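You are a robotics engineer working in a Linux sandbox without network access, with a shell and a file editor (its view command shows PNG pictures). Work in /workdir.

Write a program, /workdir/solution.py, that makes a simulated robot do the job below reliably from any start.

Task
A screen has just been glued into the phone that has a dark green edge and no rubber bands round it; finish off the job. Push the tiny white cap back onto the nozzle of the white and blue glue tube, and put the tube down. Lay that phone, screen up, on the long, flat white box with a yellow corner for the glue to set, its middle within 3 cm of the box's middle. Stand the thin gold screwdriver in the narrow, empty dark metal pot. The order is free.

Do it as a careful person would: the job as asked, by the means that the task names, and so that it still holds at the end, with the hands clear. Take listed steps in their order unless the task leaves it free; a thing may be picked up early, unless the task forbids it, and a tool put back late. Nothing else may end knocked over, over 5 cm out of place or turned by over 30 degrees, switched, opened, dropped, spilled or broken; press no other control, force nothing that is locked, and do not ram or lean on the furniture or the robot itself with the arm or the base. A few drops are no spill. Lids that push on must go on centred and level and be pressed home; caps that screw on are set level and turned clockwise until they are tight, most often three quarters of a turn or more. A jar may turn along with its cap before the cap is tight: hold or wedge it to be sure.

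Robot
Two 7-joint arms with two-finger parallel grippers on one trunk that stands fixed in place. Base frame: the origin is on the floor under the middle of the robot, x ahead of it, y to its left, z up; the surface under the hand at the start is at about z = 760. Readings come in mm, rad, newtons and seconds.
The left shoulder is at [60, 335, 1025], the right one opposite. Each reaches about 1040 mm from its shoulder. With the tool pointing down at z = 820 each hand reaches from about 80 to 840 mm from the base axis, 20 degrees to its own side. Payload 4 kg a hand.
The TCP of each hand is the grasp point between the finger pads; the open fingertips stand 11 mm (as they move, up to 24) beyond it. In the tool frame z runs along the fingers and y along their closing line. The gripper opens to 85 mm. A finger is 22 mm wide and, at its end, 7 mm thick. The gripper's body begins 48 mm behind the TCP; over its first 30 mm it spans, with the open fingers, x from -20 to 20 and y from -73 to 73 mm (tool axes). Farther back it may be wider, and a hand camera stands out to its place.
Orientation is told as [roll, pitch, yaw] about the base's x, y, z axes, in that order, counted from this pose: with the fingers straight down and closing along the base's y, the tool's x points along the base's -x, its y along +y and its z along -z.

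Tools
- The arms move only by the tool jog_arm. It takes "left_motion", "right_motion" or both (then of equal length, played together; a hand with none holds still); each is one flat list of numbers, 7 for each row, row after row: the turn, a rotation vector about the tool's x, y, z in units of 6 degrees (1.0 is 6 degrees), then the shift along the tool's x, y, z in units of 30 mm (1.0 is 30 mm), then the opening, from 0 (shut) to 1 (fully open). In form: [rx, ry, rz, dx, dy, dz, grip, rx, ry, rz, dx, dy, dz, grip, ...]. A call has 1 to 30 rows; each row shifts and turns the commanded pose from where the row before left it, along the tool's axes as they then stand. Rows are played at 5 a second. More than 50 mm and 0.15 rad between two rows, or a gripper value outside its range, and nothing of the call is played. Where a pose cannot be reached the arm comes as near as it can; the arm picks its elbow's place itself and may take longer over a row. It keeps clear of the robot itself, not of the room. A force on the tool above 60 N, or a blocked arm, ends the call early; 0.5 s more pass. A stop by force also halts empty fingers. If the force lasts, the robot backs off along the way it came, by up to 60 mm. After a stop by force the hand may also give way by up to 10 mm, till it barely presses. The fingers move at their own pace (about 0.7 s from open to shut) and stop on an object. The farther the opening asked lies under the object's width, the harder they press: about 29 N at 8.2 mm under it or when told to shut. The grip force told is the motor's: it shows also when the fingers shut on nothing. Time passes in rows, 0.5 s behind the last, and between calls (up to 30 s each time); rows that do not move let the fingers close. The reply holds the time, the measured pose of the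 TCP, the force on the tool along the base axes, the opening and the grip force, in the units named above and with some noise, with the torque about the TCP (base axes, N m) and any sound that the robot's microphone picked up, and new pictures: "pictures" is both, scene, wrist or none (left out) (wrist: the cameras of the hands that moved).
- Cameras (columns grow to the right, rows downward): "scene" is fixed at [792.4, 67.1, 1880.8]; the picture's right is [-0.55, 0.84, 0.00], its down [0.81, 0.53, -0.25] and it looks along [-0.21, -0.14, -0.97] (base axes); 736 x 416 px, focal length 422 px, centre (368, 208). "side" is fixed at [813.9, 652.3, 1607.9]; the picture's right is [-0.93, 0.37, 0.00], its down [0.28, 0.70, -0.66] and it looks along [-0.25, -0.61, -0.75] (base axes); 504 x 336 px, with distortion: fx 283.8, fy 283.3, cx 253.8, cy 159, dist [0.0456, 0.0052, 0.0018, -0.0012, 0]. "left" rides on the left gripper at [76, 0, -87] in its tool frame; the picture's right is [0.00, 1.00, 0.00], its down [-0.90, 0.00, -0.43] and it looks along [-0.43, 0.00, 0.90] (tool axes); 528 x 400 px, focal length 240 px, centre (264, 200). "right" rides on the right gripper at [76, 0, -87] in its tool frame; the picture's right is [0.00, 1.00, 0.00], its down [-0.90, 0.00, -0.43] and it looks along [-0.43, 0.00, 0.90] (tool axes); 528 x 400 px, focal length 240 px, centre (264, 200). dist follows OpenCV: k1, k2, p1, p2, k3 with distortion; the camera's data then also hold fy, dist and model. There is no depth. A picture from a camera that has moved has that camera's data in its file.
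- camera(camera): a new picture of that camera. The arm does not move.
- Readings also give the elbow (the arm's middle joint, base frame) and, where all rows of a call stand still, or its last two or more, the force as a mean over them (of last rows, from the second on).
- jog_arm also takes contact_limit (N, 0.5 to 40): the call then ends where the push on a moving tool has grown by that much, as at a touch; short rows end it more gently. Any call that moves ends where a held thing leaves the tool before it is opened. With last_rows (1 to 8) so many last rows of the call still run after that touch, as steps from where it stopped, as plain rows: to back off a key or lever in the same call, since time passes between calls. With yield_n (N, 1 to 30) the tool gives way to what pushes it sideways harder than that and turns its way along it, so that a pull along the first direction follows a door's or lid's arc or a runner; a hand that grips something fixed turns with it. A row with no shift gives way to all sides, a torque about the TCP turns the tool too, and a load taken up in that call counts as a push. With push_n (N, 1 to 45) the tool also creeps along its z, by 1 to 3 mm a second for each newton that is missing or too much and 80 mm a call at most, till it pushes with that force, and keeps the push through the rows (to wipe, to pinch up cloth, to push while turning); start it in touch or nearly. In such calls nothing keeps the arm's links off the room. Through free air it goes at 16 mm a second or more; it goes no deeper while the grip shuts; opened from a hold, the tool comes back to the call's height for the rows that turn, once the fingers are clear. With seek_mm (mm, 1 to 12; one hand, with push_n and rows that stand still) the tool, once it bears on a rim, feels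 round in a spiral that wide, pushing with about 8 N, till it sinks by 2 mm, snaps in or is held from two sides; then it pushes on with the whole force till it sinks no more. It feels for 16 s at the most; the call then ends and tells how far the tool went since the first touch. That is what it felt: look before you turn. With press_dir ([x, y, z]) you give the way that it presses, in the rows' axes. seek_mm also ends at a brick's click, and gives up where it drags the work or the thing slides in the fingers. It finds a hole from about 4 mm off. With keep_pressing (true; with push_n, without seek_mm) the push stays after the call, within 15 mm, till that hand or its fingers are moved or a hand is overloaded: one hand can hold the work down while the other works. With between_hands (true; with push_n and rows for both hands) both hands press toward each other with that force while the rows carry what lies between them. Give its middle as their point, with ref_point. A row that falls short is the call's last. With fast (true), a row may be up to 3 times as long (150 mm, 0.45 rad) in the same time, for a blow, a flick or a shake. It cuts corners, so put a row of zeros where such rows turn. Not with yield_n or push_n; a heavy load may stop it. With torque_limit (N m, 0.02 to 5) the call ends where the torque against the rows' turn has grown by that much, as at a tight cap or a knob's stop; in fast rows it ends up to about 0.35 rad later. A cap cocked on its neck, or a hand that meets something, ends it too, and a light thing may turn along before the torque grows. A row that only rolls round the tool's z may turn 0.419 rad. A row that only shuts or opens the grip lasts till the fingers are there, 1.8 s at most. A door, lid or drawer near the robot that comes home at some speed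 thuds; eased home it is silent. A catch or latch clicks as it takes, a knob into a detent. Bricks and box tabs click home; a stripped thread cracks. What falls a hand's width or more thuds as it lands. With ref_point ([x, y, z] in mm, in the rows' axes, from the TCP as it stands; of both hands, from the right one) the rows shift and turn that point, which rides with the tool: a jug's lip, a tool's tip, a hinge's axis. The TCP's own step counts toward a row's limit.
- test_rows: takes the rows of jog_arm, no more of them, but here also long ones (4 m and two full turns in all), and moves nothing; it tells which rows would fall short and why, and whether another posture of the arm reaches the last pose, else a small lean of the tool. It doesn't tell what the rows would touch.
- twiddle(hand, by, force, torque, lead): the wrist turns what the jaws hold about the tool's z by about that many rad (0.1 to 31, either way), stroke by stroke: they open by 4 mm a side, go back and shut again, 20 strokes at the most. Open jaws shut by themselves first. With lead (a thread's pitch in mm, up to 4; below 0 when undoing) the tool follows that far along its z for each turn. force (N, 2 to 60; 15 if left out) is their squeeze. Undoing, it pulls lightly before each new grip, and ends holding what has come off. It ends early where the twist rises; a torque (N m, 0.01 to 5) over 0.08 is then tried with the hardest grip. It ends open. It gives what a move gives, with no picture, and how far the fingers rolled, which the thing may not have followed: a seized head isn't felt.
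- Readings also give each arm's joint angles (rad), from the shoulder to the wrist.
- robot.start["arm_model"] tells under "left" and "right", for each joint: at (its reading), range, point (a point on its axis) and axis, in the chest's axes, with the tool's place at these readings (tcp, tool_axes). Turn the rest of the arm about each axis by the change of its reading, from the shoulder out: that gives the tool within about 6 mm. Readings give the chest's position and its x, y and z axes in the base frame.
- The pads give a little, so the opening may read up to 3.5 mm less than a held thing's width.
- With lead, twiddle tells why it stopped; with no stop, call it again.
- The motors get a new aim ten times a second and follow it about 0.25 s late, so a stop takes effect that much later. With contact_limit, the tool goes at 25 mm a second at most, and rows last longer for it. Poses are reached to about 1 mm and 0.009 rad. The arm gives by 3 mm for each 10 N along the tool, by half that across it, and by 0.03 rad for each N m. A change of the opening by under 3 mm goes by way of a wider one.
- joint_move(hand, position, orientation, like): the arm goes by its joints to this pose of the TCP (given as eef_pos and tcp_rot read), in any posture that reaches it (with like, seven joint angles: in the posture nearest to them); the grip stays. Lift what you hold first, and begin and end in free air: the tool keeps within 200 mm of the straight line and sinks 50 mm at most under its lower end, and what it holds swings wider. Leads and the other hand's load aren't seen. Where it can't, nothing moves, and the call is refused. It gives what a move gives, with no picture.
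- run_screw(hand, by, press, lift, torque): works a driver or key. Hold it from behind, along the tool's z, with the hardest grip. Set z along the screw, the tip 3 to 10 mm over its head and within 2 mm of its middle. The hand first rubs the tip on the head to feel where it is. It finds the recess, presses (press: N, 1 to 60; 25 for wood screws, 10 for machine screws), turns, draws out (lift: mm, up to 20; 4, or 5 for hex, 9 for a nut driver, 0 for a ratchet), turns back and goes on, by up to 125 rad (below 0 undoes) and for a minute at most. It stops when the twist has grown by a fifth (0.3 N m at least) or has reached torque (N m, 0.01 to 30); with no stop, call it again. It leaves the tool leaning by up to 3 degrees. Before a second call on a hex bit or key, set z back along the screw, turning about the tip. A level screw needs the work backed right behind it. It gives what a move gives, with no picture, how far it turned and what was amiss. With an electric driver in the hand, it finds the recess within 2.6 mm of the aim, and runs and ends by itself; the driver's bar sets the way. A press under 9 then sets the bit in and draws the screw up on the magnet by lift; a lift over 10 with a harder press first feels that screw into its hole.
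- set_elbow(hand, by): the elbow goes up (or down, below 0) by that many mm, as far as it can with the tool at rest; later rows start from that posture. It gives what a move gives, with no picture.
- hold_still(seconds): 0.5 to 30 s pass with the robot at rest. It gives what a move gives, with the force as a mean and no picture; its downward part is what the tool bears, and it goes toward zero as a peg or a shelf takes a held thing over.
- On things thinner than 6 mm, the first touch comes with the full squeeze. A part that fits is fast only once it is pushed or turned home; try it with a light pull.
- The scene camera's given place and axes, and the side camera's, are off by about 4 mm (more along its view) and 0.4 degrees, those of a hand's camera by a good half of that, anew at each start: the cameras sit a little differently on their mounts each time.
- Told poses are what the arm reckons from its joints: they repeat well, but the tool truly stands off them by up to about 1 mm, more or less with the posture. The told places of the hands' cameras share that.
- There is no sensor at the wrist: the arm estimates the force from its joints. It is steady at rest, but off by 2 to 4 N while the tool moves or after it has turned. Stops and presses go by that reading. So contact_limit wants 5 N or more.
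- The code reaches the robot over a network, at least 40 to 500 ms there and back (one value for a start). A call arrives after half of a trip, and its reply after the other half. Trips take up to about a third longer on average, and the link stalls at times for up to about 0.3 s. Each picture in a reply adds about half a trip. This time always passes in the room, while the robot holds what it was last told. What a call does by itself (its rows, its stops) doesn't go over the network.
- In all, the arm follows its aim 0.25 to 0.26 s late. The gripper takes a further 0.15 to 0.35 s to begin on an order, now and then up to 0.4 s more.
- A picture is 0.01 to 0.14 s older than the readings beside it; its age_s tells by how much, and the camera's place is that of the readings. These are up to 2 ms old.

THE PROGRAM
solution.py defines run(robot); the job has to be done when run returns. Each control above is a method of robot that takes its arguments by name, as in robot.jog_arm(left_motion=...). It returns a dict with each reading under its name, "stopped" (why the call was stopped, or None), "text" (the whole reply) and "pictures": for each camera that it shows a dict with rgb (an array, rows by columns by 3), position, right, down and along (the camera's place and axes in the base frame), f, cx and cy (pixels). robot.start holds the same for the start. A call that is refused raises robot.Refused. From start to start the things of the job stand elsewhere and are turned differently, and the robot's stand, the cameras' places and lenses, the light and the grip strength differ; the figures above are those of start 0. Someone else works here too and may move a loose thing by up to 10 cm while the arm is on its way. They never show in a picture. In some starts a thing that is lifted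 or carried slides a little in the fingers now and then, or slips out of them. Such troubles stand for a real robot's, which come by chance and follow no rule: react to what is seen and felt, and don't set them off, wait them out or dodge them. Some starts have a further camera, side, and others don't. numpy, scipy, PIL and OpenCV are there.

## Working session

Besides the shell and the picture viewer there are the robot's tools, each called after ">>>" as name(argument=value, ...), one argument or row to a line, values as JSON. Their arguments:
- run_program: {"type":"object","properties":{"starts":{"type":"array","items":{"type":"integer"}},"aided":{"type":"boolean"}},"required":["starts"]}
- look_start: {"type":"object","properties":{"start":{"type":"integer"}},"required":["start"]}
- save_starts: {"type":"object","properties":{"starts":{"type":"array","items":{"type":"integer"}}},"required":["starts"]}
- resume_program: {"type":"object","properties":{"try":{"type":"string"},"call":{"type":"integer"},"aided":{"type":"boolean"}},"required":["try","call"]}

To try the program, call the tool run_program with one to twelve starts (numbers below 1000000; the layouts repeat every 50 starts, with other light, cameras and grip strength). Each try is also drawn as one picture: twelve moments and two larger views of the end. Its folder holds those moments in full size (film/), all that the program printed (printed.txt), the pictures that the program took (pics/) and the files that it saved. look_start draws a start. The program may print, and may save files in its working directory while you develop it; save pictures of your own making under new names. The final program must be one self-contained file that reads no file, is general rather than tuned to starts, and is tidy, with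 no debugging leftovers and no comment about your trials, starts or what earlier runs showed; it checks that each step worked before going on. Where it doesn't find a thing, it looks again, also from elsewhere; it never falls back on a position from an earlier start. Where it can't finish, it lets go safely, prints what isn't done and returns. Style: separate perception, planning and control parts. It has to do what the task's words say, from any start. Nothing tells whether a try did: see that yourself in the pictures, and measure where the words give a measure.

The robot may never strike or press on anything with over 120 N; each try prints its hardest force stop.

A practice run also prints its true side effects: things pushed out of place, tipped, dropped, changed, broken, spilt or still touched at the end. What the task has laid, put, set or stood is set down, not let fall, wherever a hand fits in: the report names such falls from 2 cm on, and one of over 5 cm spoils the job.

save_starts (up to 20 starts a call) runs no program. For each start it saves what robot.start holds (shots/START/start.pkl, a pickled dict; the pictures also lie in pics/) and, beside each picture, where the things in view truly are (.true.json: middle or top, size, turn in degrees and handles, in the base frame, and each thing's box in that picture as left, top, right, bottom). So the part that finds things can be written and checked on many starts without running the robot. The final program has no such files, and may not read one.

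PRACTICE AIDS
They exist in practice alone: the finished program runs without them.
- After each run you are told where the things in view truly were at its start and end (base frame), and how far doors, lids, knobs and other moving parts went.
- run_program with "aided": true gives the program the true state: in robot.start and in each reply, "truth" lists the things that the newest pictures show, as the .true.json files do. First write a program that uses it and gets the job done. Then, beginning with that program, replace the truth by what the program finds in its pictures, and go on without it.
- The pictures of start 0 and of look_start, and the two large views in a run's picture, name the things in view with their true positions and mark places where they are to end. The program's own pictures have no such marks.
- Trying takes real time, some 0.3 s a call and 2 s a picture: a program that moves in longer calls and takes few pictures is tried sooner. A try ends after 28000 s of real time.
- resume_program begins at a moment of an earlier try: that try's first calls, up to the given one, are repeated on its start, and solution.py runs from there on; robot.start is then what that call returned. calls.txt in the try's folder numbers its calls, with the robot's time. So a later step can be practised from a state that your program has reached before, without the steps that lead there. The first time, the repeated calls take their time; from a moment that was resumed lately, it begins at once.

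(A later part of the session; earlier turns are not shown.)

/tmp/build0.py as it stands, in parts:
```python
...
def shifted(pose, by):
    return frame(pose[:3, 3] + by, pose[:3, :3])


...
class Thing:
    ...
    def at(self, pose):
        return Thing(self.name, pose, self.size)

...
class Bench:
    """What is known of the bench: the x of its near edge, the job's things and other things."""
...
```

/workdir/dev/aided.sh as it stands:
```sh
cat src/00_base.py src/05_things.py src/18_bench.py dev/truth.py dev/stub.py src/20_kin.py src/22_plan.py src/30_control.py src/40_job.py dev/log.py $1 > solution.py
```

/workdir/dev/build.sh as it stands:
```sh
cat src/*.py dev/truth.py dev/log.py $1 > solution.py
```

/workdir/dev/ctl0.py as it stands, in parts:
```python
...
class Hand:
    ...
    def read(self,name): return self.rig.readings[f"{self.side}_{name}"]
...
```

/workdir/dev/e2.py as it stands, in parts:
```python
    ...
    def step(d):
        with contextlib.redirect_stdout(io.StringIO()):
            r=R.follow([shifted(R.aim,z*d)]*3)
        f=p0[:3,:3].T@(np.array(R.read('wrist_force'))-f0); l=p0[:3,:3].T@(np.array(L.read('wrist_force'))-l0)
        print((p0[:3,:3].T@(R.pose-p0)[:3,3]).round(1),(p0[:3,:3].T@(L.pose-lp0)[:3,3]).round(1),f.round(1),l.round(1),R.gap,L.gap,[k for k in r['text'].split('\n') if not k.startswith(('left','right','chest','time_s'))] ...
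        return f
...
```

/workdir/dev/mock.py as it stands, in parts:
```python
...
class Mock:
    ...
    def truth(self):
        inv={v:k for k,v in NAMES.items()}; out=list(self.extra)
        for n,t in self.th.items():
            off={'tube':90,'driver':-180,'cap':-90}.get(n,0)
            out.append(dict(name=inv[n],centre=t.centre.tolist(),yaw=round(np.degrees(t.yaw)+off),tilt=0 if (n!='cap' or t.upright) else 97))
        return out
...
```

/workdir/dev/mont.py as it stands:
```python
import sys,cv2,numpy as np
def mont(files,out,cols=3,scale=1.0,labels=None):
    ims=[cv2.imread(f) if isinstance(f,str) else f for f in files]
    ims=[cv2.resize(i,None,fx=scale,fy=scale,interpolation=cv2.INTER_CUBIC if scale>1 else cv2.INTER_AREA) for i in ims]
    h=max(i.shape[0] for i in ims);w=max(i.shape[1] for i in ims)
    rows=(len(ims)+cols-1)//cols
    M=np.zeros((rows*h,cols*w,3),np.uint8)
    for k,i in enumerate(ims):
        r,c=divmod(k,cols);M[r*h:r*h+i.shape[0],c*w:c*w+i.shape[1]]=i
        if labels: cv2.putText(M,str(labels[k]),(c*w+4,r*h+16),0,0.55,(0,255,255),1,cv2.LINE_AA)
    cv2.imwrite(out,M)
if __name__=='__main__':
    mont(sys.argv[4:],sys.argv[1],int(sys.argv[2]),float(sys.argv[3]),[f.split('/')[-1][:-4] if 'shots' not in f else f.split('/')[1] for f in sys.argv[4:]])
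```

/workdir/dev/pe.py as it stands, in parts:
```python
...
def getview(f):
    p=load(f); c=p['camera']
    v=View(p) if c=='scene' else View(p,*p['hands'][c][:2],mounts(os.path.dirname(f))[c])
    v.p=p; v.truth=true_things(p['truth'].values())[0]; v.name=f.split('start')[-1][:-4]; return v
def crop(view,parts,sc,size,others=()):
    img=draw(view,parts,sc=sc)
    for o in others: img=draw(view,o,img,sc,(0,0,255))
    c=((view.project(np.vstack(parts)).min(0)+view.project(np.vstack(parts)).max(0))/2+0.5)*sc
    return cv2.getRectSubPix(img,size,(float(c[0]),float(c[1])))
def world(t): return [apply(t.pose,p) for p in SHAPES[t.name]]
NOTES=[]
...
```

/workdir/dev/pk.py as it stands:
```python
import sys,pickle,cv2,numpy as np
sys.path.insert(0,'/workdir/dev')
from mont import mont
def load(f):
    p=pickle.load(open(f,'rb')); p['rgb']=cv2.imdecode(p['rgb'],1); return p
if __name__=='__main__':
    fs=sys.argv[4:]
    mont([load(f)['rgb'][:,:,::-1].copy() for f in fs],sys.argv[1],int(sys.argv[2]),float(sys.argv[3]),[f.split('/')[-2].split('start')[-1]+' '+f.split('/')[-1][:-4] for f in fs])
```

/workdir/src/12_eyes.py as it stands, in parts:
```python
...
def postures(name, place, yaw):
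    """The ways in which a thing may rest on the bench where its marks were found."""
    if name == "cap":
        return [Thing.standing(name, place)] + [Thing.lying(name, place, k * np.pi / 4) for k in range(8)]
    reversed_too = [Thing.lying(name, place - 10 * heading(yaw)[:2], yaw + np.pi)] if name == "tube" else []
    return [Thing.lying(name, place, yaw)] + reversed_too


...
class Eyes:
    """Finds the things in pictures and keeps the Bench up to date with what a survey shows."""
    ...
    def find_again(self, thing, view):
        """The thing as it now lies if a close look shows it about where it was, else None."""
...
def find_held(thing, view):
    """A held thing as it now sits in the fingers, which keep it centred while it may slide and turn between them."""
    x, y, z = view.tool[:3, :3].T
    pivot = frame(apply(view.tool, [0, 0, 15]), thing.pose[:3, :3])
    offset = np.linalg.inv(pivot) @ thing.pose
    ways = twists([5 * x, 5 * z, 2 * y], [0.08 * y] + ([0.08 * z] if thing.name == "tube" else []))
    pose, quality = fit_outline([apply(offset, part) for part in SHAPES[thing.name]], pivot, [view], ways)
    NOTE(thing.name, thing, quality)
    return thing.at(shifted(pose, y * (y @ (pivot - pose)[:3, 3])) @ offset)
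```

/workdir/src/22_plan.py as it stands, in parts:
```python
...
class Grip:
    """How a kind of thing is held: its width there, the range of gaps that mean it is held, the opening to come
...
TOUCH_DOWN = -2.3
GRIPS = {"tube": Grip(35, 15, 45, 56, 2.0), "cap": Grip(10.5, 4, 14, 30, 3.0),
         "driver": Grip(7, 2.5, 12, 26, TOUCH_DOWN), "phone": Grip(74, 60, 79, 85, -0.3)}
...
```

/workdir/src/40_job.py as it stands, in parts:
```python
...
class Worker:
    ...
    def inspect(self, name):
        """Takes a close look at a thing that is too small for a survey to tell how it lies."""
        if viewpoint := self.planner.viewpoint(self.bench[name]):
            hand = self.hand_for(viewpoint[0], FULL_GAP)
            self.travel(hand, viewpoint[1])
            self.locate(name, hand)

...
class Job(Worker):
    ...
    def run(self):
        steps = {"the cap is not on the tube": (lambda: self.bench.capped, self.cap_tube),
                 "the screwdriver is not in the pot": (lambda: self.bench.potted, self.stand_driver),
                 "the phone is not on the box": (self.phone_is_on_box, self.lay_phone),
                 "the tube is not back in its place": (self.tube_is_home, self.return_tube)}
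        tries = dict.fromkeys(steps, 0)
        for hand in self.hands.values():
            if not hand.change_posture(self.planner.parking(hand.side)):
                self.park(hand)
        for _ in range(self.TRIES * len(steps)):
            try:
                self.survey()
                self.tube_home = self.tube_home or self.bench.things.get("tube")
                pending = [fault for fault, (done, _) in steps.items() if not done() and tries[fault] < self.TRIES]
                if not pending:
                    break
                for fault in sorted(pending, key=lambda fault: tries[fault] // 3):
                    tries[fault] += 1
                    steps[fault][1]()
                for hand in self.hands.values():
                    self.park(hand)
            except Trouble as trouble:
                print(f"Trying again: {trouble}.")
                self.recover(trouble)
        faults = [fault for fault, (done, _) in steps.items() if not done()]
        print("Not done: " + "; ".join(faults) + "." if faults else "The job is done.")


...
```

>>> run_program(
  starts=[25,26,28],
  aided=true,
)

```text
start 25: the program ran to its end; ended at 354 s after 156 calls; force stops 0; side effects: none; picture: runs/017_start25/film.png
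truly, at the start (base frame, mm): glue tube middle [649.0, -111.0, 768.0], turned -90.0 degrees; green phone middle [733.0, 84.0, 764.0], turned -90.0 degrees; screen box middle [673.0, 389.0, 769.0], turned 54.0 degrees; pentalobe screwdriver middle [594.0, 92.0, 764.0], turned 47.0 degrees; steel pot middle [760.0, -98.0, 795.0], turned 57.0 degrees; glue cap middle [630.0, -200.0, 769.0], turned -90.0 degrees; watch display middle [620.0, -330.0, 764.0], turned -90.0 degrees
truly, at the end (base frame, mm): glue tube middle [650.0, -110.0, 768.0], turned -90.0 degrees; green phone middle [674.0, 391.0, 782.0], turned -126.0 degrees; screen box middle [673.0, 389.0, 769.0], turned 54.0 degrees; pentalobe screwdriver middle [762.0, -93.0, 814.0], turned 40.0 degrees; steel pot middle [760.0, -98.0, 795.0], turned 57.0 degrees; watch display middle [620.0, -330.0, 764.0], turned -90.0 degrees; board brush middle [650.0, -550.0, 766.0], turned 0.0 degrees; glue cap middle [590.0, -110.0, 774.0], turned -102.0 degrees; camera parts box middle [700.0, -675.0, 772.0], turned -10.0 degrees; camera module middle [697.0, -691.0, 767.0], turned -14.0 degrees
truly, parts that move: solder sucker plunger slides from 0 (shut) to 24 (open) mm: -0 at the start, -0 to -0 on the way, -0 at the end; booster volt dial turns from 0 (shut) to 270 (open) degrees: 0 at the start, 0 to 0 on the way, 0 at the end
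Trying again: the cap is not in the fingers.
Trying again: the phone is not in the fingers.
The job is done.

start 26: the program ran to its end; ended at 226 s after 105 calls; force stops 0; side effects: none; picture: runs/017_start26/film.png
truly, at the start (base frame, mm): glue tube middle [649.0, -161.0, 768.0], turned -90.0 degrees; green phone middle [602.0, -41.0, 764.0], turned -90.0 degrees; screen box middle [616.0, 348.0, 769.0], turned -56.0 degrees; pentalobe screwdriver middle [750.0, 82.0, 764.0], turned 95.0 degrees; steel pot middle [764.0, -178.0, 795.0], turned -85.0 degrees; glue cap middle [630.0, -250.0, 769.0], turned -90.0 degrees; watch display middle [620.0, -380.0, 764.0], turned -90.0 degrees
truly, at the end (base frame, mm): glue tube middle [648.0, -179.0, 768.0], turned -91.0 degrees; green phone middle [618.0, 346.0, 782.0], turned -56.0 degrees; screen box middle [616.0, 348.0, 769.0], turned -56.0 degrees; pentalobe screwdriver middle [762.0, -174.0, 814.0], turned 144.0 degrees; steel pot middle [764.0, -178.0, 795.0], turned -85.0 degrees; watch display middle [620.0, -380.0, 764.0], turned -90.0 degrees; board brush middle [650.0, -600.0, 766.0], turned 0.0 degrees; glue cap middle [589.0, -179.0, 774.0], turned -178.0 degrees; booster volt dial middle [565.0, 739.0, 778.0], turned to 0.0 degrees (shut 0.0, open 270.0); battery booster middle [660.0, 765.0, 807.0], turned -90.0 degrees; booster power button middle [574.0, 795.0, 778.0], slid to -0.0 (shut 0.0, open 2.0); connector board middle [703.0, -710.0, 766.0], turned -6.0 degrees
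truly, parts that move: booster volt dial turns from 0 (shut) to 270 (open) degrees: 0 at the start, 0 to 0 on the way, 0 at the end; solder sucker plunger slides from 0 (shut) to 24 (open) mm: -0 at the start, -0 to -0 on the way, -0 at the end; booster power button slides from 0 (shut) to 2 (open) mm: -0 at the start, -0 to -0 on the way, -0 at the end
solution.py:1679: RuntimeWarning: invalid value encountered in arccos
  return f"{thing.centre.round()} err {(thing.centre-t['centre']).round(1)} yaw {np.degrees(thing.yaw):.0f}/{np.degrees(tt.yaw):.0f} tilt {np.degrees(np.arccos(thing.pose[2,2])):.0f}/{t.get('tilt')}"
The job is done.

start 28: the program ran to its end; ended at 299 s after 134 calls; force stops 0; side effects: none; picture: runs/017_start28/film.png
truly, at the start (base frame, mm): glue tube middle [649.0, -111.0, 768.0], turned -90.0 degrees; green phone middle [613.0, 8.0, 764.0], turned -90.0 degrees; screen box middle [692.0, 446.0, 769.0], turned -163.0 degrees; pentalobe screwdriver middle [569.0, 148.0, 764.0], turned -119.0 degrees; steel pot middle [762.0, -123.0, 795.0], turned -147.0 degrees; glue cap middle [630.0, -200.0, 769.0], turned -90.0 degrees; watch display middle [620.0, -330.0, 764.0], turned -90.0 degrees
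truly, at the end (base frame, mm): glue tube middle [653.0, -128.0, 768.0], turned -93.0 degrees; green phone middle [695.0, 446.0, 782.0], turned -163.0 degrees; screen box middle [692.0, 446.0, 769.0], turned -163.0 degrees; pentalobe screwdriver middle [758.0, -119.0, 813.0], turned 123.0 degrees; steel pot middle [762.0, -123.0, 795.0], turned -147.0 degrees; watch display middle [620.0, -330.0, 764.0], turned -90.0 degrees; board brush middle [650.0, -550.0, 766.0], turned 0.0 degrees; glue cap middle [594.0, -125.0, 774.0], turned -109.0 degrees; camera parts box middle [700.0, -675.0, 772.0], turned -10.0 degrees
truly, parts that move: solder sucker plunger slides from 0 (shut) to 24 (open) mm: -0 at the start, -0 to -0 on the way, -0 at the end; booster volt dial turns from 0 (shut) to 270 (open) degrees: 0 at the start, 0 to 0 on the way, 0 at the end
Trying again: the phone is not in the fingers.
The job is done.
```

View /workdir/runs/017_start25/film.png

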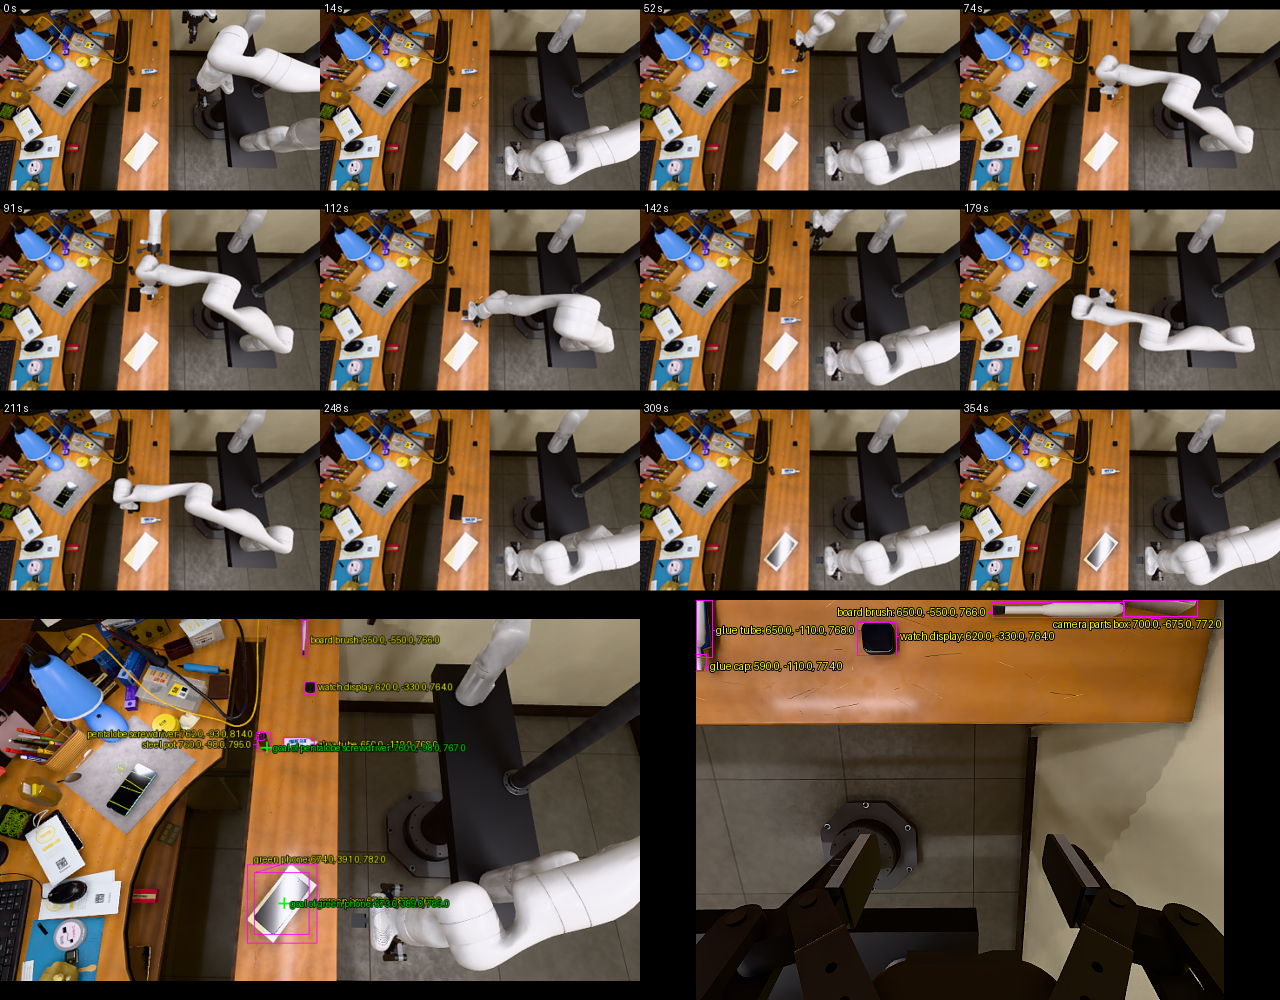

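```bash
cd /workdir; grep -v "^  [0-9]* [lr] jo\|   pic\|hold_still" runs/017_start25/log.txt | cut -c1-170; grep -h "heard\|stopped" runs/017_start25/log.txt | cut -c1-220 | head -20
```

```text
SURVEY 
     . cap_is_on on [ 650. -110.  768.] err [0.9 0.6 0. ] yaw 180/-180 tilt 6/84 0.38 0.06
   = edge 519.0 capped False potted False missing [] clutter 3 mount {'left': [2.3, 0.8, 2.7], 'right': [-0.1, -0.4, -3.4]}
   = box [675. 390. 769.] err [1.7 0.5 0. ] yaw 53/54 tilt 0/0
   = phone [733.  84. 764.] err [-0.2  0.   0. ] yaw 90/-90 tilt 0/0
   = tube [ 650. -110.  768.] err [0.9 0.6 0. ] yaw 180/-180 tilt 6/84
   = pot [761. -98. 795.] err [ 1.2 -0.5  0. ] yaw -0/57 tilt 0/0
   = driver [593.  92. 764.] err [-0.9 -0.1  0. ] yaw -132/-133 tilt 0/0
   = cap [ 630. -199.  769.] err [-0.1  1.   0. ] yaw -0/-0 tilt 90/0
CAP_TUBE 
INSPECT 
     . find_again cap [ 629. -197.  769.] err [-0.6  3.   0. ] yaw -0/-0 tilt 90/0 0.98 0.18 0.0
PICK tube left lean 15
     . find_again tube [ 650. -111.  768.] err [ 0.9 -0.2  0. ] yaw -180/-180 tilt 6/84 0.94 0.46 0.0
     . find_again tube [ 650. -111.  768.] err [ 0.8 -0.2  0. ] yaw -180/-180 tilt 6/84 0.94 0.45 0.0
PICK cap right lean 0
     . find_again cap [ 630. -199.  769.] err [-0.5  1.2  0. ] yaw -0/-0 tilt 90/0 0.98 0.28 0.0
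     . find_again cap [ 629. -199.  769.] err [-0.8  0.9  0. ] yaw -0/-0 tilt 90/0 0.98 0.22 0.0
     . find_held cap [ 629. -200.  804.] err [-1.   0.4 -0.2] yaw 0/-0 tilt 90/0 0.35
     . find_held tube [629.  34. 820.] err [-0.9  2.4  1.7] yaw -90/-100 tilt 30/60 0.37
RECOVER the cap is not in the fingers
PUT 
SURVEY 
     . cap_is_on on [636. 214. 768.] err [0.7 0.6 0. ] yaw -177/-178 tilt 6/84 1.0 0.0
   = edge 519.0 capped True potted False missing [] clutter 3 mount {'left': [2.3, 0.8, 2.7], 'right': [-0.1, -0.4, -3.4]}
   = box [675. 389. 769.] err [1.8 0.2 0. ] yaw 54/54 tilt 0/0
   = phone [733.  84. 764.] err [-0.5  0.   0. ] yaw 90/-90 tilt 0/0
   = tube [636. 214. 768.] err [0.7 0.6 0. ] yaw -177/-178 tilt 6/84
   = pot [761. -98. 795.] err [1. 0. 0.] yaw -0/57 tilt 0/0
   = driver [594.  91. 764.] err [ 0.3 -1.3  0. ] yaw -134/-133 tilt 0/0
STAND_DRIVER 
PICK driver left lean 30
     . find_again driver [596.  90. 764.] err [ 1.6 -2.3  0. ] yaw -135/-133 tilt 0/0 0.79 0.29 0.0
     . find_again driver [596.  90. 764.] err [ 1.6 -2.   0. ] yaw -135/-133 tilt 0/0 0.85 0.32 2.0
     . find_held driver [761. -98. 909.] err [-0.2 -1.  -0.1] yaw 96/-5 tilt 90/90 0.16
     . find_held driver [761. -98. 893.] err [-0.2 -0.7 -1.9] yaw 96/-49 tilt 90/91 0.17
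     . is_still_there pot [761. -98. 795.] err [1. 0. 0.] yaw -0/57 tilt 0/0 1.0 0.3 0.0
     . find_held driver [761. -99. 812.] err [ 0.5 -4.7 -2.3] yaw 96/46 tilt 90/90 0.05
     . is_still_there pot [761. -98. 795.] err [1. 0. 0.] yaw -0/57 tilt 0/0 1.0 0.36 0.0
     . driver_is_in in [761. -98. 795.] err [1. 0. 0.] yaw -0/57 tilt 0/0 0.98 0.0
LAY_PHONE 
PICK phone left lean 15
     . find_again phone [732.  82. 764.] err [-1.5 -2.2  0. ] yaw 90/-90 tilt 0/0 0.97 0.58 0.0
     . find_again phone [732.  82. 764.] err [-1.2 -1.9  0. ] yaw 90/-90 tilt 0/0 0.96 0.55 2.0
RECOVER the phone is not in the fingers
SURVEY 
     . cap_is_on on [629. 213. 768.] err [ 1.6 -0.3  0. ] yaw -177/-176 tilt 6/84 1.0 0.03
   = edge 519.0 capped True potted True missing [] clutter 3 mount {'left': [2.3, 0.8, 2.7], 'right': [-0.1, -0.4, -3.4]}
   = box [674. 390. 769.] err [0.9 0.5 0. ] yaw 54/54 tilt 0/0
   = phone [717. 133. 764.] err [ 0.1 -0.1  0. ] yaw 87/-93 tilt 0/0
   = tube [629. 213. 768.] err [ 1.6 -0.3  0. ] yaw -177/-176 tilt 6/84
   = pot [761. -98. 795.] err [1.2 0.2 0. ] yaw -0/57 tilt 0/0
LAY_PHONE 
PICK phone left lean 0
     . find_again phone [716. 131. 764.] err [-0.9 -1.8  0. ] yaw 87/-93 tilt 0/0 0.97 0.6 0.0
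     . find_again phone [716. 131. 764.] err [-0.9 -2.2  0. ] yaw 87/-93 tilt 0/0 0.97 0.58 0.0
     . find_held phone [674. 390. 810.] err [-0.3 -1.3 -0.7] yaw 54/-126 tilt 0/0 0.52
     . is_still_there box [674. 390. 769.] err [0.9 0.5 0. ] yaw 54/54 tilt 0/0 0.81 0.36 0.0
RETURN_TUBE 
PICK tube left lean 10
     . find_again tube [628. 212. 768.] err [ 0.8 -0.9  0. ] yaw -177/-176 tilt 6/84 0.93 0.45 4.0
     . find_again tube [628. 212. 768.] err [ 0.8 -0.8  0. ] yaw -177/-176 tilt 6/84 0.92 0.4 4.0
PUT 
SURVEY 
     . cap_is_on on [ 650. -110.  768.] err [-0.2  0.2  0. ] yaw 179/-180 tilt 6/84 0.9 0.0
   = edge 519.0 capped True potted True missing [] clutter 4 mount {'left': [2.3, 0.8, 2.7], 'right': [-0.1, -0.4, -3.4]}
   = box [674. 389. 769.] err [1.2 0.3 0. ] yaw 54/54 tilt 0/0
   = phone [675. 391. 782.] err [ 0.7 -0.3  0. ] yaw 54/-126 tilt 0/0
   = tube [ 650. -110.  768.] err [-0.2  0.2  0. ] yaw 179/-180 tilt 6/84
   = pot [760. -98. 795.] err [0.4 0.3 0. ] yaw -0/57 tilt 0/0
  95 r jog_ [629.2 -20.9 849.8] gap 0.0 F [2.0, 0.3, 0.4] q [-0.4  1.3 -1.   1.4 -0.1  0.6  0. ]  [tube [11.  3. 12.] y-24.0 t57] [cap [ 1.  2. 15.] y-116.0 t57] heard: snap stopped in row 9 (right hand): the force on th
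  114 l jog_ [602.5 208.6 803.9] gap 21.5 F [-0.6, 0.9, 0.3] q [ 0.1  0.7 -0.3  1.8  0.7  0.4 -0.9]  [tube [13.  2. 11.] y-90.0 t92] stopped in row 5 (left hand): the force on the tool changed by as much as was asked; th
  219 l jog_ [719.8 156.5 844.2] gap 23.5 F [-0.2, 3.6, 1.4] q [ 0.2  1.1  0.2  0.8 -0.4  1.3 -1.4]  [phone [-6. -0. 70.] y-93.0 t0] stopped in row 6 (left hand): the held thing left the tool; the commanded pose is now t
```

```bash
cd /workdir; grep -n -B9 -A12 "heard: snap" runs/017_start25/log.txt | cut -c1-260; for s in 26 28; do grep -B3 -A4 "heard: snap" runs/017_start$s/log.txt | cut -c1-200; grep "find_again cap\|find_held tube" runs/017_start$s/log.txt; done; python3 - <<'E'
exec(open('/workdir/dev/pe.py').read())
ims=[]
for r in sorted(glob.glob('runs/017_start*')):
    f=sorted(glob.glob(r+'/*checkcap*'))[0]; v=getview(f); t=v.truth['cap']
    fd=Eyes(Bench(519)).find_again(t,v); print([(round(q,2),x.upright) for q,x in NOTES[-1][5]])
    ims.append(crop(v,world(fd),8,(400,400),[world(t)]))
mont(ims,'/tmp/m.png',3,1,['25','26','28'])
E
```

```text
52-  83 r jog_ [ 629.5 -199.3  787.2] gap 10.7 F [0.7, -0.7, -0.3] q [ 0.   1.  -0.4  1.3  0.4  1.  -0.5]  [tube [-2.  1.  2.] y-10.0 t60]
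53-  85 r jog_ [ 629.3 -199.6  822. ] gap 10.7 F [1.2, 0.5, 0.6] q [ 0.   0.9 -0.4  1.3  0.4  1.  -0.5]  [tube [-2.  1.  2.] y-10.0 t60] [cap [ 1.  0. -0.] y-90.0 t0]
54-   pic 12 regard_loadcap right
55-     . find_held cap [ 629. -200.  804.] err [-1.   0.4 -0.2] yaw 0/-0 tilt 90/0 0.35
56-  89 r jog_ [629.8 -86.9 888.8] gap 9.6 F [2.2, 1.1, 0.6] q [-0.5  1.3 -1.1  1.4 -0.1  0.8  0.1]  [tube [-2.  1.  2.] y-10.0 t60] [cap [ 1. -0.  2.] y-95.0 t58]
57-   pic 13 regard_loadtube left
58-     . find_held tube [629.  34. 820.] err [-0.9  2.4  1.7] yaw -90/-100 tilt 30/60 0.37
59-  91 r jog_ [625.6 -61.4 877.8] gap 9.6 F [2.1, 1.6, 0.5] q [-0.5  1.2 -1.   1.5 -0.1  0.6  0. ]  [tube [ 1.  1. -1.] y-10.0 t60] [cap [2. 1. 3.] y-94.0 t54]
60-  92 r jog_ [625.3 -48.7 869.6] gap 9.6 F [0.4, 0.2, 1.3] q [-0.5  1.2 -1.   1.5 -0.1  0.6  0. ]  [tube [ 1.  1. -1.] y-10.0 t60] [cap [1. 1. 2.] y-94.0 t54]
61:  95 r jog_ [629.2 -20.9 849.8] gap 0.0 F [2.0, 0.3, 0.4] q [-0.4  1.3 -1.   1.4 -0.1  0.6  0. ]  [tube [11.  3. 12.] y-24.0 t57] [cap [ 1.  2. 15.] y-116.0 t57] heard: snap stopped in row 9 (right hand): the force on the tool changed by as much as was aske
62-  98 r jog_ [622.6 -80.8 892.9] gap 0.0 F [1.9, 0.6, -1.3] q [-0.5  1.2 -1.   1.5 -0.1  0.7  0. ]  [tube [12.  3. 11.] y-24.0 t58]
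63-RECOVER the cap is not in the fingers
64-  102 r jog_ [ 440.1 -430.2 1000.4] gap 0.0 F [-0.7, 0.8, -0.2] q [-1.1  0.2 -0.9  1.9  0.2  0.9  0.1]  [tube [12.  3. 11.] y-24.0 t58]
65-  104 r jog_ [ 440.3 -430.  1000.3] gap 85.3 F [-1.1, 1.0, 0.3] q [-1.1  0.2 -0.9  1.9  0.2  0.9  0.1]  [tube [12.  3. 11.] y-24.0 t58]
66-  107 r join [ 439.6 -430.1 1000.4] gap 85.3 F [1.5, 0.5, -0.7] q [-0.3  0.1  0.   1.9 -0.1  0.9  0.3]  [tube [12.  3. 11.] y-24.0 t58]
67-PUT 
68-  112 l jog_ [603.2 209.4 818.2] gap 22.0 F [0.1, -0.1, -0.3] q [ 0.   0.7 -0.3  1.8  0.7  0.5 -0.9]  [tube [ 9.  3. 17.] y-101.0 t81]
69-  114 l jog_ [602.5 208.6 803.9] gap 21.5 F [-0.6, 0.9, 0.3] q [ 0.1  0.7 -0.3  1.8  0.7  0.4 -0.9]  [tube [13.  2. 11.] y-90.0 t92] stopped in row 5 (left hand): the force on the tool changed by as much as was asked; the commanded pose now lies on the row'
70-  116 l jog_ [603.5 210.  803.7] gap 56.3 F [-0.3, -0.2, 0.1] q [ 0.1  0.7 -0.3  1.8  0.7  0.4 -0.9] 
71-  118 l jog_ [603.8 210.  863.5] gap 56.3 F [-0.1, 0.1, -0.5] q [-0.   0.6 -0.4  1.7  0.6  0.6 -0.8] 
72-  119 l jog_ [602.1 208.5 863.9] gap 56.3 F [0.3, 0.7, -0.5] q [ 0.   0.6 -0.4  1.7  0.6  0.6 -0.8] 
73-  122 l jog_ [441.3 431.3 998.5] gap 56.3 F [-0.3, -1.5, -0.7] q [-0.9  0.2 -0.7  1.9  0.1  0.9  0.2] 
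     . find_held tube [627.  34. 819.] err [-0.9  0.4 -0.7] yaw -90/-94 tilt 30/60 0.38
  91 r jog_ [626.  -59.3 875. ] gap 10.8 F [0.9, 1.5, -1.5] q [-0.5  1.3 -1.   1.4 -0.1  0.7  0.1]  [tube [-2.  1. -0.] y-4.0 t60] [cap [ 2.  0. -1.] y-89.0 t59]
  93 r jog_ [625.5 -46.3 867.5] gap 10.8 F [1.2, 0.4, -2.1] q [-0.4  1.3 -1.   1.4 -0.1  0.7  0.1]  [tube [-2.  1. -0.] y-4.0 t60] [cap [ 1. -1. -1.] y-90.0 t58]
  96 r jog_ [628.6 -18.4 851.5] gap 10.8 F [2.9, -0.9, 0.4] q [-0.4  1.3 -1.   1.4 -0.1  0.6  0.1]  [tube [-2.  1.  0.] y-3.0 t60] [cap [ 2.  1. -2.] y-90.0 t58] heard: snap stopped in row 9 (right ha
HOLDS 
  97 r jog_ [626.9 -21.9 853.3] gap 10.8 F [1.6, 1.7, -1.6] q [-0.4  1.3 -1.   1.4 -0.1  0.6  0.1]  [tube [-2.  1. -0.] y-4.0 t60] [cap [ 1.  0. -1.] y-90.0 t58]
  98 r jog_ [627.6 -19.1 851.7] gap 10.8 F [5.1, 0.4, 0.1] q [-0.4  1.3 -1.   1.4 -0.1  0.6  0.1]  [tube [-2.  1.  0.] y-3.0 t60] [cap [ 1.  1. -1.] y-90.0 t58]
HOLDS True ['snap']
     . find_again cap [ 628. -248.  769.] err [-2.3  2.3  0. ] yaw -0/-0 tilt 90/0 0.98 0.17 0.0
     . find_again cap [ 629. -249.  769.] err [-1.4  0.6  0. ] yaw -0/-0 tilt 90/0 0.98 0.29 0.0
     . find_again cap [ 629. -250.  769.] err [-0.9  0.4  0. ] yaw -0/-0 tilt 90/0 0.97 0.22 2.0
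     . find_held tube [627.  34. 819.] err [-0.9  0.4 -0.7] yaw -90/-94 tilt 30/60 0.38
     . find_held tube [630.  34. 820.] err [ 0.1 -1.1  0.8] yaw -90/-96 tilt 30/60 0.33
  94 r jog_ [630.  -59.9 875.5] gap 8.4 F [-1.2, -0.8, 2.8] q [-0.5  1.3 -1.   1.4 -0.1  0.8  0.1]  [tube [ 0. -0.  1.] y-6.0 t60] [cap [0. 0. 6.] y-87.0 t60]
  96 r jog_ [630.2 -46.9 867.8] gap 8.4 F [-1.2, -1.0, 2.4] q [-0.4  1.3 -1.   1.4 -0.1  0.7  0.1]  [tube [ 0. -0.  1.] y-6.0 t60] [cap [0. 0. 5.] y-87.0 t60]
  98 r jog_ [631.5 -24.3 853.7] gap 8.4 F [2.1, 0.0, -0.2] q [-0.4  1.3 -1.   1.3 -0.1  0.7  0.1]  [tube [0. 0. 0.] y-5.0 t61] [cap [-0. -0.  6.] y-86.0 t61] heard: snap stopped in row 8 (right hand):
HOLDS 
  100 r jog_ [630.7 -27.6 855.9] gap 7.2 F [2.3, 1.3, -1.6] q [-0.4  1.3 -1.   1.4 -0.1  0.7  0.1]  [tube [0. 1. 1.] y-5.0 t61] [cap [ 1. -0.  8.] y-86.0 t60]
  101 r jog_ [631.2 -24.7 854.4] gap 7.2 F [2.3, -2.9, 0.6] q [-0.4  1.3 -1.   1.3 -0.1  0.7  0.1]  [tube [ 0. -0.  1.] y-5.0 t61] [cap [0. 1. 8.] y-86.0 t60]
HOLDS True ['snap']
     . find_again cap [ 630. -197.  769.] err [0.4 2.8 0. ] yaw -0/-0 tilt 90/0 0.98 0.18 2.0
     . find_again cap [ 630. -200.  769.] err [ 0.4 -0.3  0. ] yaw -0/-0 tilt 90/0 0.98 0.28 2.0
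     . find_again cap [ 630. -200.  769.] err [ 0.4 -0.1  0. ] yaw -0/-0 tilt 90/0 0.98 0.27 0.0
     . find_held tube [630.  34. 820.] err [ 0.1 -1.1  0.8] yaw -90/-96 tilt 30/60 0.33
[(np.float64(0.19), np.True_), (np.float64(0.19), np.True_), (np.float64(0.16), np.True_), (np.float64(0.13), np.False_), (np.float64(0.14), np.False_), (np.float64(0.14), np.False_), (np.float64(0.13), np.False_), (np.float64(0.12), np.False_), (np.float64(0.12), np.False_), (np.float64(0.11), np.False_), (np.float64(0.11), np.False_)]
[(np.float64(0.17), np.True_), (np.float64(0.17), np.True_), (np.float64(0.15), np.True_), (np.float64(0.12), np.False_), (np.float64(0.13), np.False_), (np.float64(0.13), np.False_), (np.float64(0.12), np.False_), (np.float64(0.12), np.False_), (np.float64(0.11), np.False_), (np.float64(0.12), np.False_), (np.float64(0.12), np.False_)]
[(np.float64(0.17), np.True_), (np.float64(0.17), np.True_), (np.float64(0.15), np.True_), (np.float64(0.12), np.False_), (np.float64(0.13), np.False_), (np.float64(0.14), np.False_), (np.float64(0.13), np.False_), (np.float64(0.12), np.False_), (np.float64(0.12), np.False_), (np.float64(0.11), np.False_), (np.float64(0.11), np.False_)]
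```

View /tmp/m.png

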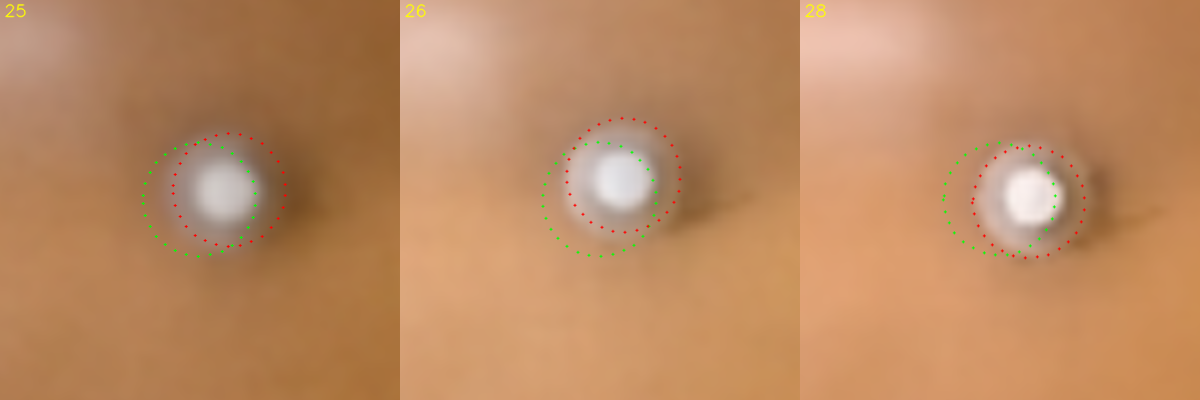

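```bash
cd /workdir; python3 - <<'E'
p='src/40_job.py'; s=open(p).read()
s=s.replace('''            if name == "cap":
                self.inspect(name)''','''            if name == "cap" and not self.bench[name].upright:
                self.inspect(name)''')
s=s.replace('''too small for a survey to tell how it lies.''','''too small for a survey to tell which way round it lies.''')
old=s[s.index('        steps = {"the cap is not on the tube"'):s.index('        tries = dict.fromkeys')]
new='''        steps = {"the cap is not on the tube": (lambda: self.bench.capped, self.cap_tube),
                 "the tube is not back in its place": (self.tube_is_home, self.return_tube),
                 "the screwdriver is not in the pot": (lambda: self.bench.potted, self.stand_driver),
                 "the phone is not on the box": (self.phone_is_on_box, self.lay_phone)}
'''
s=s.replace(old,new)
s=s.replace('''                    tries[fault] += 1
                    steps[fault][1]()
''','''                    done, step = steps[fault]
                    if not done():
                        tries[fault] += 1
                        step()
''')
open(p,'w').write(s)
p='src/12_eyes.py'; s=open(p).read()
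s=s.replace("    return thing.at(shifted(pose, y * (y @ (pivot - pose)[:3, 3])) @ offset)","    return thing.at(shifted(pose, y * (y @ (pivot - pose)[:3, 3])) @ offset) if quality > 0.11 else thing")
open(p,'w').write(s)
p='src/22_plan.py'; s=open(p).read()
s=s.replace('"tube": Grip(35, 15, 45, 56, 2.0), "cap": Grip(10.5, 4, 14, 30, 3.0)','"tube": Grip(35, 15, 45, 56, -0.3), "cap": Grip(10.5, 4, 14, 30, 1.0)')
open(p,'w').write(s)
E
sed -i 's/np.arccos(thing.pose\[2,2\])/np.arccos(min(1,thing.pose[2,2]))/' dev/log.py; sh dev/build.sh; python3 -c "import solution"; grep -n "not in the fingers\|left the tool" runs/013_start23/calls.txt runs/013_start27/calls.txt runs/013_start8/calls.txt | head; head -5 runs/013_start23/calls.txt; for s in 23 27 8; do grep -n -m1 -A9 "RECOVER" runs/013_start$s/log.txt | cut -c1-100; done
```

```text
1 7.1 s joint_move
2 14.3 s joint_move
3 14.5 s camera
4 18.0 s jog_arm
5 18.2 s camera
37:RECOVER the cap is not in the fingers
38-  75 r jog_ [ 439.2 -429.5  999.5] gap 0.0 F [1.1, 0.1, -1.1] q [-0.6  0.1 -0.3  1.9 -0.   0.9  0
39-  77 r jog_ [ 439.5 -429.4  999.6] gap 85.2 F [-2.4, -0.7, -3.2] q [-0.6  0.1 -0.3  1.9 -0.   0.9
40-PUT 
41-  81 l jog_ [689.1  36.3 842.2] gap 34.0 F [-0.8, -0.7, -3.1] q [ 0.3  1.  -0.4  0.9  0.4  1.1 -0
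42-  85 l jog_ [691.4  46.4 815.9] gap 34.0 F [0.1, -1.8, -2.7] q [-0.1  1.3 -1.1  1.   0.6  1.   1.
43-  88 l jog_ [692.3  46.2 788.3] gap 34.0 F [-1.0, -0.7, 3.2] q [-0.1  1.3 -1.   1.   0.6  1.   1.
44-  90 l jog_ [691.9  46.1 786.3] gap 55.5 F [0.1, -0.1, 0.7] q [-0.1  1.3 -1.   1.   0.6  1.   1.1
45-  92 l jog_ [691.5  46.1 846.6] gap 55.5 F [-0.7, -0.9, -2.3] q [-0.1  1.2 -1.1  1.   0.5  1.1  1
46-  96 l jog_ [439.8 430.5 999.4] gap 55.5 F [0.3, 0.0, 0.2] q [-1.   0.2 -0.8  1.9  0.1  0.9  0.1]
38:RECOVER the cap is not in the fingers
39-  70 r jog_ [ 439.7 -430.9  999.9] gap 0.0 F [0.4, -1.3, -1.5] q [-0.6  0.1 -0.3  1.9 -0.   0.9  
40-  72 r jog_ [ 440.6 -430.4  999.8] gap 85.1 F [-0.1, -0.8, -1.3] q [-0.6  0.1 -0.3  1.9 -0.   0.9
41-PUT 
42-  77 l jog_ [689.6  80.1 861.1] gap 34.6 F [-0.9, 1.3, -2.2] q [ 0.3  1.  -0.4  1.   0.4  1.1 -0.
43-  81 l jog_ [692.3 135.3 814.6] gap 33.9 F [-2.9, -0.2, 0.4] q [-0.3  1.3 -1.1  1.   0.6  1.1  1.
44-  83 l jog_ [692.7 135.2 789.3] gap 33.6 F [1.9, 0.6, 5.2] q [-0.3  1.3 -1.1  1.1  0.6  1.   1.2]
45-  84 hold_still
46-  86 l jog_ [692.8 135.3 789.3] gap 56.3 F [1.3, -0.1, -0.4] q [-0.3  1.3 -1.1  1.1  0.6  1.   1.
47-  88 hold_still
40:RECOVER the cap is not in the fingers
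41-  90 r jog_ [ 439.5 -430.1  999.6] gap 0.0 F [-1.1, -2.1, 0.9] q [-0.3  0.1 -0.   1.9 -0.1  0.9  
42-  92 r jog_ [ 439.1 -429.9  999.6] gap 85.2 F [-1.4, -1.5, 0.5] q [-0.3  0.1 -0.   1.9 -0.1  0.9 
43-PUT 
44-  96 l jog_ [637.6  30.3 816.4] gap 34.9 F [-0.2, -0.1, -1.7] q [ 0.5  0.9 -0.   1.3  0.2  0.7 -0
45-  99 l jog_ [638.4  29.7 788.1] gap 34.9 F [0.9, -1.3, 3.4] q [ 0.5  0.9 -0.   1.3  0.2  0.7 -0.7
46-  101 l jog_ [637.9  30.  786.3] gap 56.4 F [0.6, -1.4, 0.9] q [ 0.5  0.9 -0.   1.3  0.2  0.7 -0.
47-  104 l jog_ [637.6  30.1 846.5] gap 56.4 F [0.6, 0.0, -0.9] q [ 0.5  0.8 -0.   1.3  0.2  0.8 -0.
48-  108 l jog_ [ 439.7  429.6 1001.1] gap 56.4 F [1.2, -0.9, 0.4] q [-0.3  0.1 -0.   1.9 -0.1  0.9 
49-  110 l jog_ [ 439.9  429.5 1001.1] gap 85.2 F [1.2, -0.7, 0.3] q [-0.3  0.1 -0.   1.9 -0.1  0.9 
```

```bash
cd /workdir; for p in "23 99" "27 99" "8 111" "14 392"; do set -- $p; echo "start $1"; awk -v t=$2 '$2>t-8 && $2<t+4' runs/013_start$1/calls.txt | tr '\n' ';'; echo; done; grep -n -A8 "^  384 l" runs/013_start14/log.txt | cut -c1-120;  grep -n -A14 -m1 "RECOVER" runs/013_start27/log.txt | tail -6 | cut -c1-100
```

```text
start 23
39 91.8 s jog_arm;40 96.2 s jog_arm;41 98.1 s jog_arm;42 101.2 s joint_move;43 101.4 s camera;
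start 27
43 93.6 s jog_arm;44 95.4 s jog_arm;45 98.3 s joint_move;46 98.3 s camera;47 102.0 s jog_arm;48 102.0 s camera;
start 8
41 103.7 s jog_arm;42 108.1 s jog_arm;43 110.3 s jog_arm;44 110.8 s camera;
start 14
205 387.3 s jog_arm;206 389.5 s jog_arm;207 389.6 s camera;208 392.5 s jog_arm;209 392.6 s camera;210 394.8 s jog_arm;211 394.9 s camera;
233:  384 l jog_ [710.7 367.7 820.7] gap 36.9 F [-1.6, -0.2, 0.5] q [-0.2  1.  -0.3  0.9  0.3  1.2 -0.6]  [phone [-7. 13
234-RECOVER the phone is not in the fingers
235-  387 l jog_ [440.3 428.1 999.3] gap 0.0 F [1.9, -0.5, -0.5] q [-0.8  0.2 -0.6  1.9  0.   0.9  0.2] 
236-  390 l jog_ [440.4 428.  999.2] gap 85.3 F [1.3, -0.6, -1.1] q [-0.8  0.2 -0.6  1.9  0.   0.9  0.2] 
237-SURVEY 
238-   pic 61 survey scene
239-  392 l jog_ [560.5 184.3 969.4] gap 85.3 F [2.8, -0.4, 0.1] q [ 0.   0.4 -0.5  1.8  0.6  0.6 -0.9] 
240-   pic 62 survey left
241-  395 l jog_ [593.3 318.9 964.3] gap 85.3 F [2.4, -0.3, 1.4] q [ 0.1  0.3  0.1  2.1  1.  -0.  -1. ] 
47-  88 hold_still
48-  89 l jog_ [692.3 135.4 845.6] gap 56.3 F [2.2, 1.2, 0.0] q [-0.3  1.2 -1.1  1.   0.5  1.1  1.2]
49-  94 l jog_ [ 440.5  430.6 1000.1] gap 56.3 F [1.2, -0.3, -2.1] q [-1.   0.2 -0.8  1.9  0.1  0.9 
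50-  95 l jog_ [ 440.6  430.5 1000.1] gap 85.1 F [0.9, -0.3, -2.1] q [-1.   0.2 -0.8  1.9  0.1  0.9 
51-  98 l join [ 440.   430.5 1000.1] gap 85.1 F [1.9, -0.4, -3.0] q [-0.3  0.1 -0.   1.9 -0.1  0.9 
52-SURVEY 
```

>>> resume_program(
  try="013_start23",
  call=42,
  aided=true,
)

```text
start 23: the program ran to its end; ended at 1445 s after 554 calls; force stops 0; side effects: glue tube/cap on the floor; glue tube was pushed out of place; picture: runs/018_start23/film.png
truly, at the start (base frame, mm): glue tube middle [749.0, -111.0, 768.0], turned -90.0 degrees; green phone middle [848.0, 32.0, 764.0], turned -90.0 degrees; screen box middle [710.0, 456.0, 769.0], turned -173.0 degrees; pentalobe screwdriver middle [865.0, -119.0, 764.0], turned 7.0 degrees; steel pot middle [701.0, -402.0, 795.0], turned 105.0 degrees
truly, at the end (base frame, mm): glue tube middle [695.0, 50.0, 768.0], turned 177.0 degrees; green phone middle [711.0, 457.0, 782.0], turned 7.0 degrees; screen box middle [710.0, 456.0, 769.0], turned -173.0 degrees; pentalobe screwdriver middle [701.0, -401.0, 814.0], turned -72.0 degrees; steel pot middle [701.0, -402.0, 795.0], turned 105.0 degrees; watch display middle [720.0, -330.0, 764.0], turned -90.0 degrees; board brush middle [750.0, -550.0, 766.0], turned 0.0 degrees
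truly, parts that move: solder sucker plunger slides from 0 (shut) to 24 (open) mm: -0 at the start, -0 to -0 on the way, -0 at the end; booster volt dial turns from 0 (shut) to 270 (open) degrees: 0 at the start, 0 to 0 on the way, 0 at the end; parts box lid turns from 0 (shut) to 110 (open) degrees: -0 at the start, -0 to -0 on the way, -0 at the end
Trying again: the cap is not in the fingers.
Trying again: the cap was not found.
Trying again: the cap was not found.
Trying again: the box is not where it was.
Trying again: the phone is not where it was.
Trying again: the cap was not found.
Trying again: the cap was not found.
Trying again: the cap was not found.
Not done: the cap is not on the tube.
```

>>> resume_program(
  try="013_start8",
  call=43,
  aided=true,
)

```text
start 8: the program ran to its end; ended at 1245 s after 388 calls; force stops 0; side effects: glue tube/cap on the floor; picture: runs/019_start8/film.png
truly, at the start (base frame, mm): glue tube middle [650.0, -61.0, 768.0], turned -90.0 degrees; green phone middle [754.0, 295.0, 764.0], turned -90.0 degrees; screen box middle [593.0, 412.0, 769.0], turned -80.0 degrees; pentalobe screwdriver middle [558.0, 97.0, 764.0], turned -74.0 degrees; steel pot middle [749.0, -45.0, 795.0], turned 81.0 degrees; glue cap middle [630.0, -150.0, 769.0], turned -90.0 degrees; watch display middle [620.0, -280.0, 764.0], turned -90.0 degrees
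truly, at the end (base frame, mm): glue tube middle [653.0, 29.0, 768.0], turned -89.0 degrees; green phone middle [593.0, 411.0, 782.0], turned -80.0 degrees; screen box middle [593.0, 412.0, 769.0], turned -80.0 degrees; pentalobe screwdriver middle [747.0, -50.0, 813.0], turned -130.0 degrees; steel pot middle [749.0, -45.0, 795.0], turned 81.0 degrees; board brush middle [650.0, -500.0, 766.0], turned 0.0 degrees; watch display middle [620.0, -280.0, 764.0], turned -90.0 degrees; camera parts box middle [700.0, -625.0, 772.0], turned -10.0 degrees
truly, parts that move: solder sucker plunger slides from 0 (shut) to 24 (open) mm: -0 at the start, -0 to -0 on the way, -0 at the end; parts box lid turns from 0 (shut) to 110 (open) degrees: -0 at the start, -0 to -0 on the way, -0 at the end
Trying again: the cap is not in the fingers.
Trying again: the cap was not found.
Trying again: the cap was not found.
solution.py:1720: RuntimeWarning: invalid value encountered in arccos
  if nm=='pick': d=f"{a[0].thing.name} {a[0].side} lean {np.degrees(np.arccos(-a[0].tool[2,2])):.0f}"
Trying again: the cap was not found.
Trying again: the cap was not found.
Trying again: the cap was not found.
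Not done: the cap is not on the tube.
```

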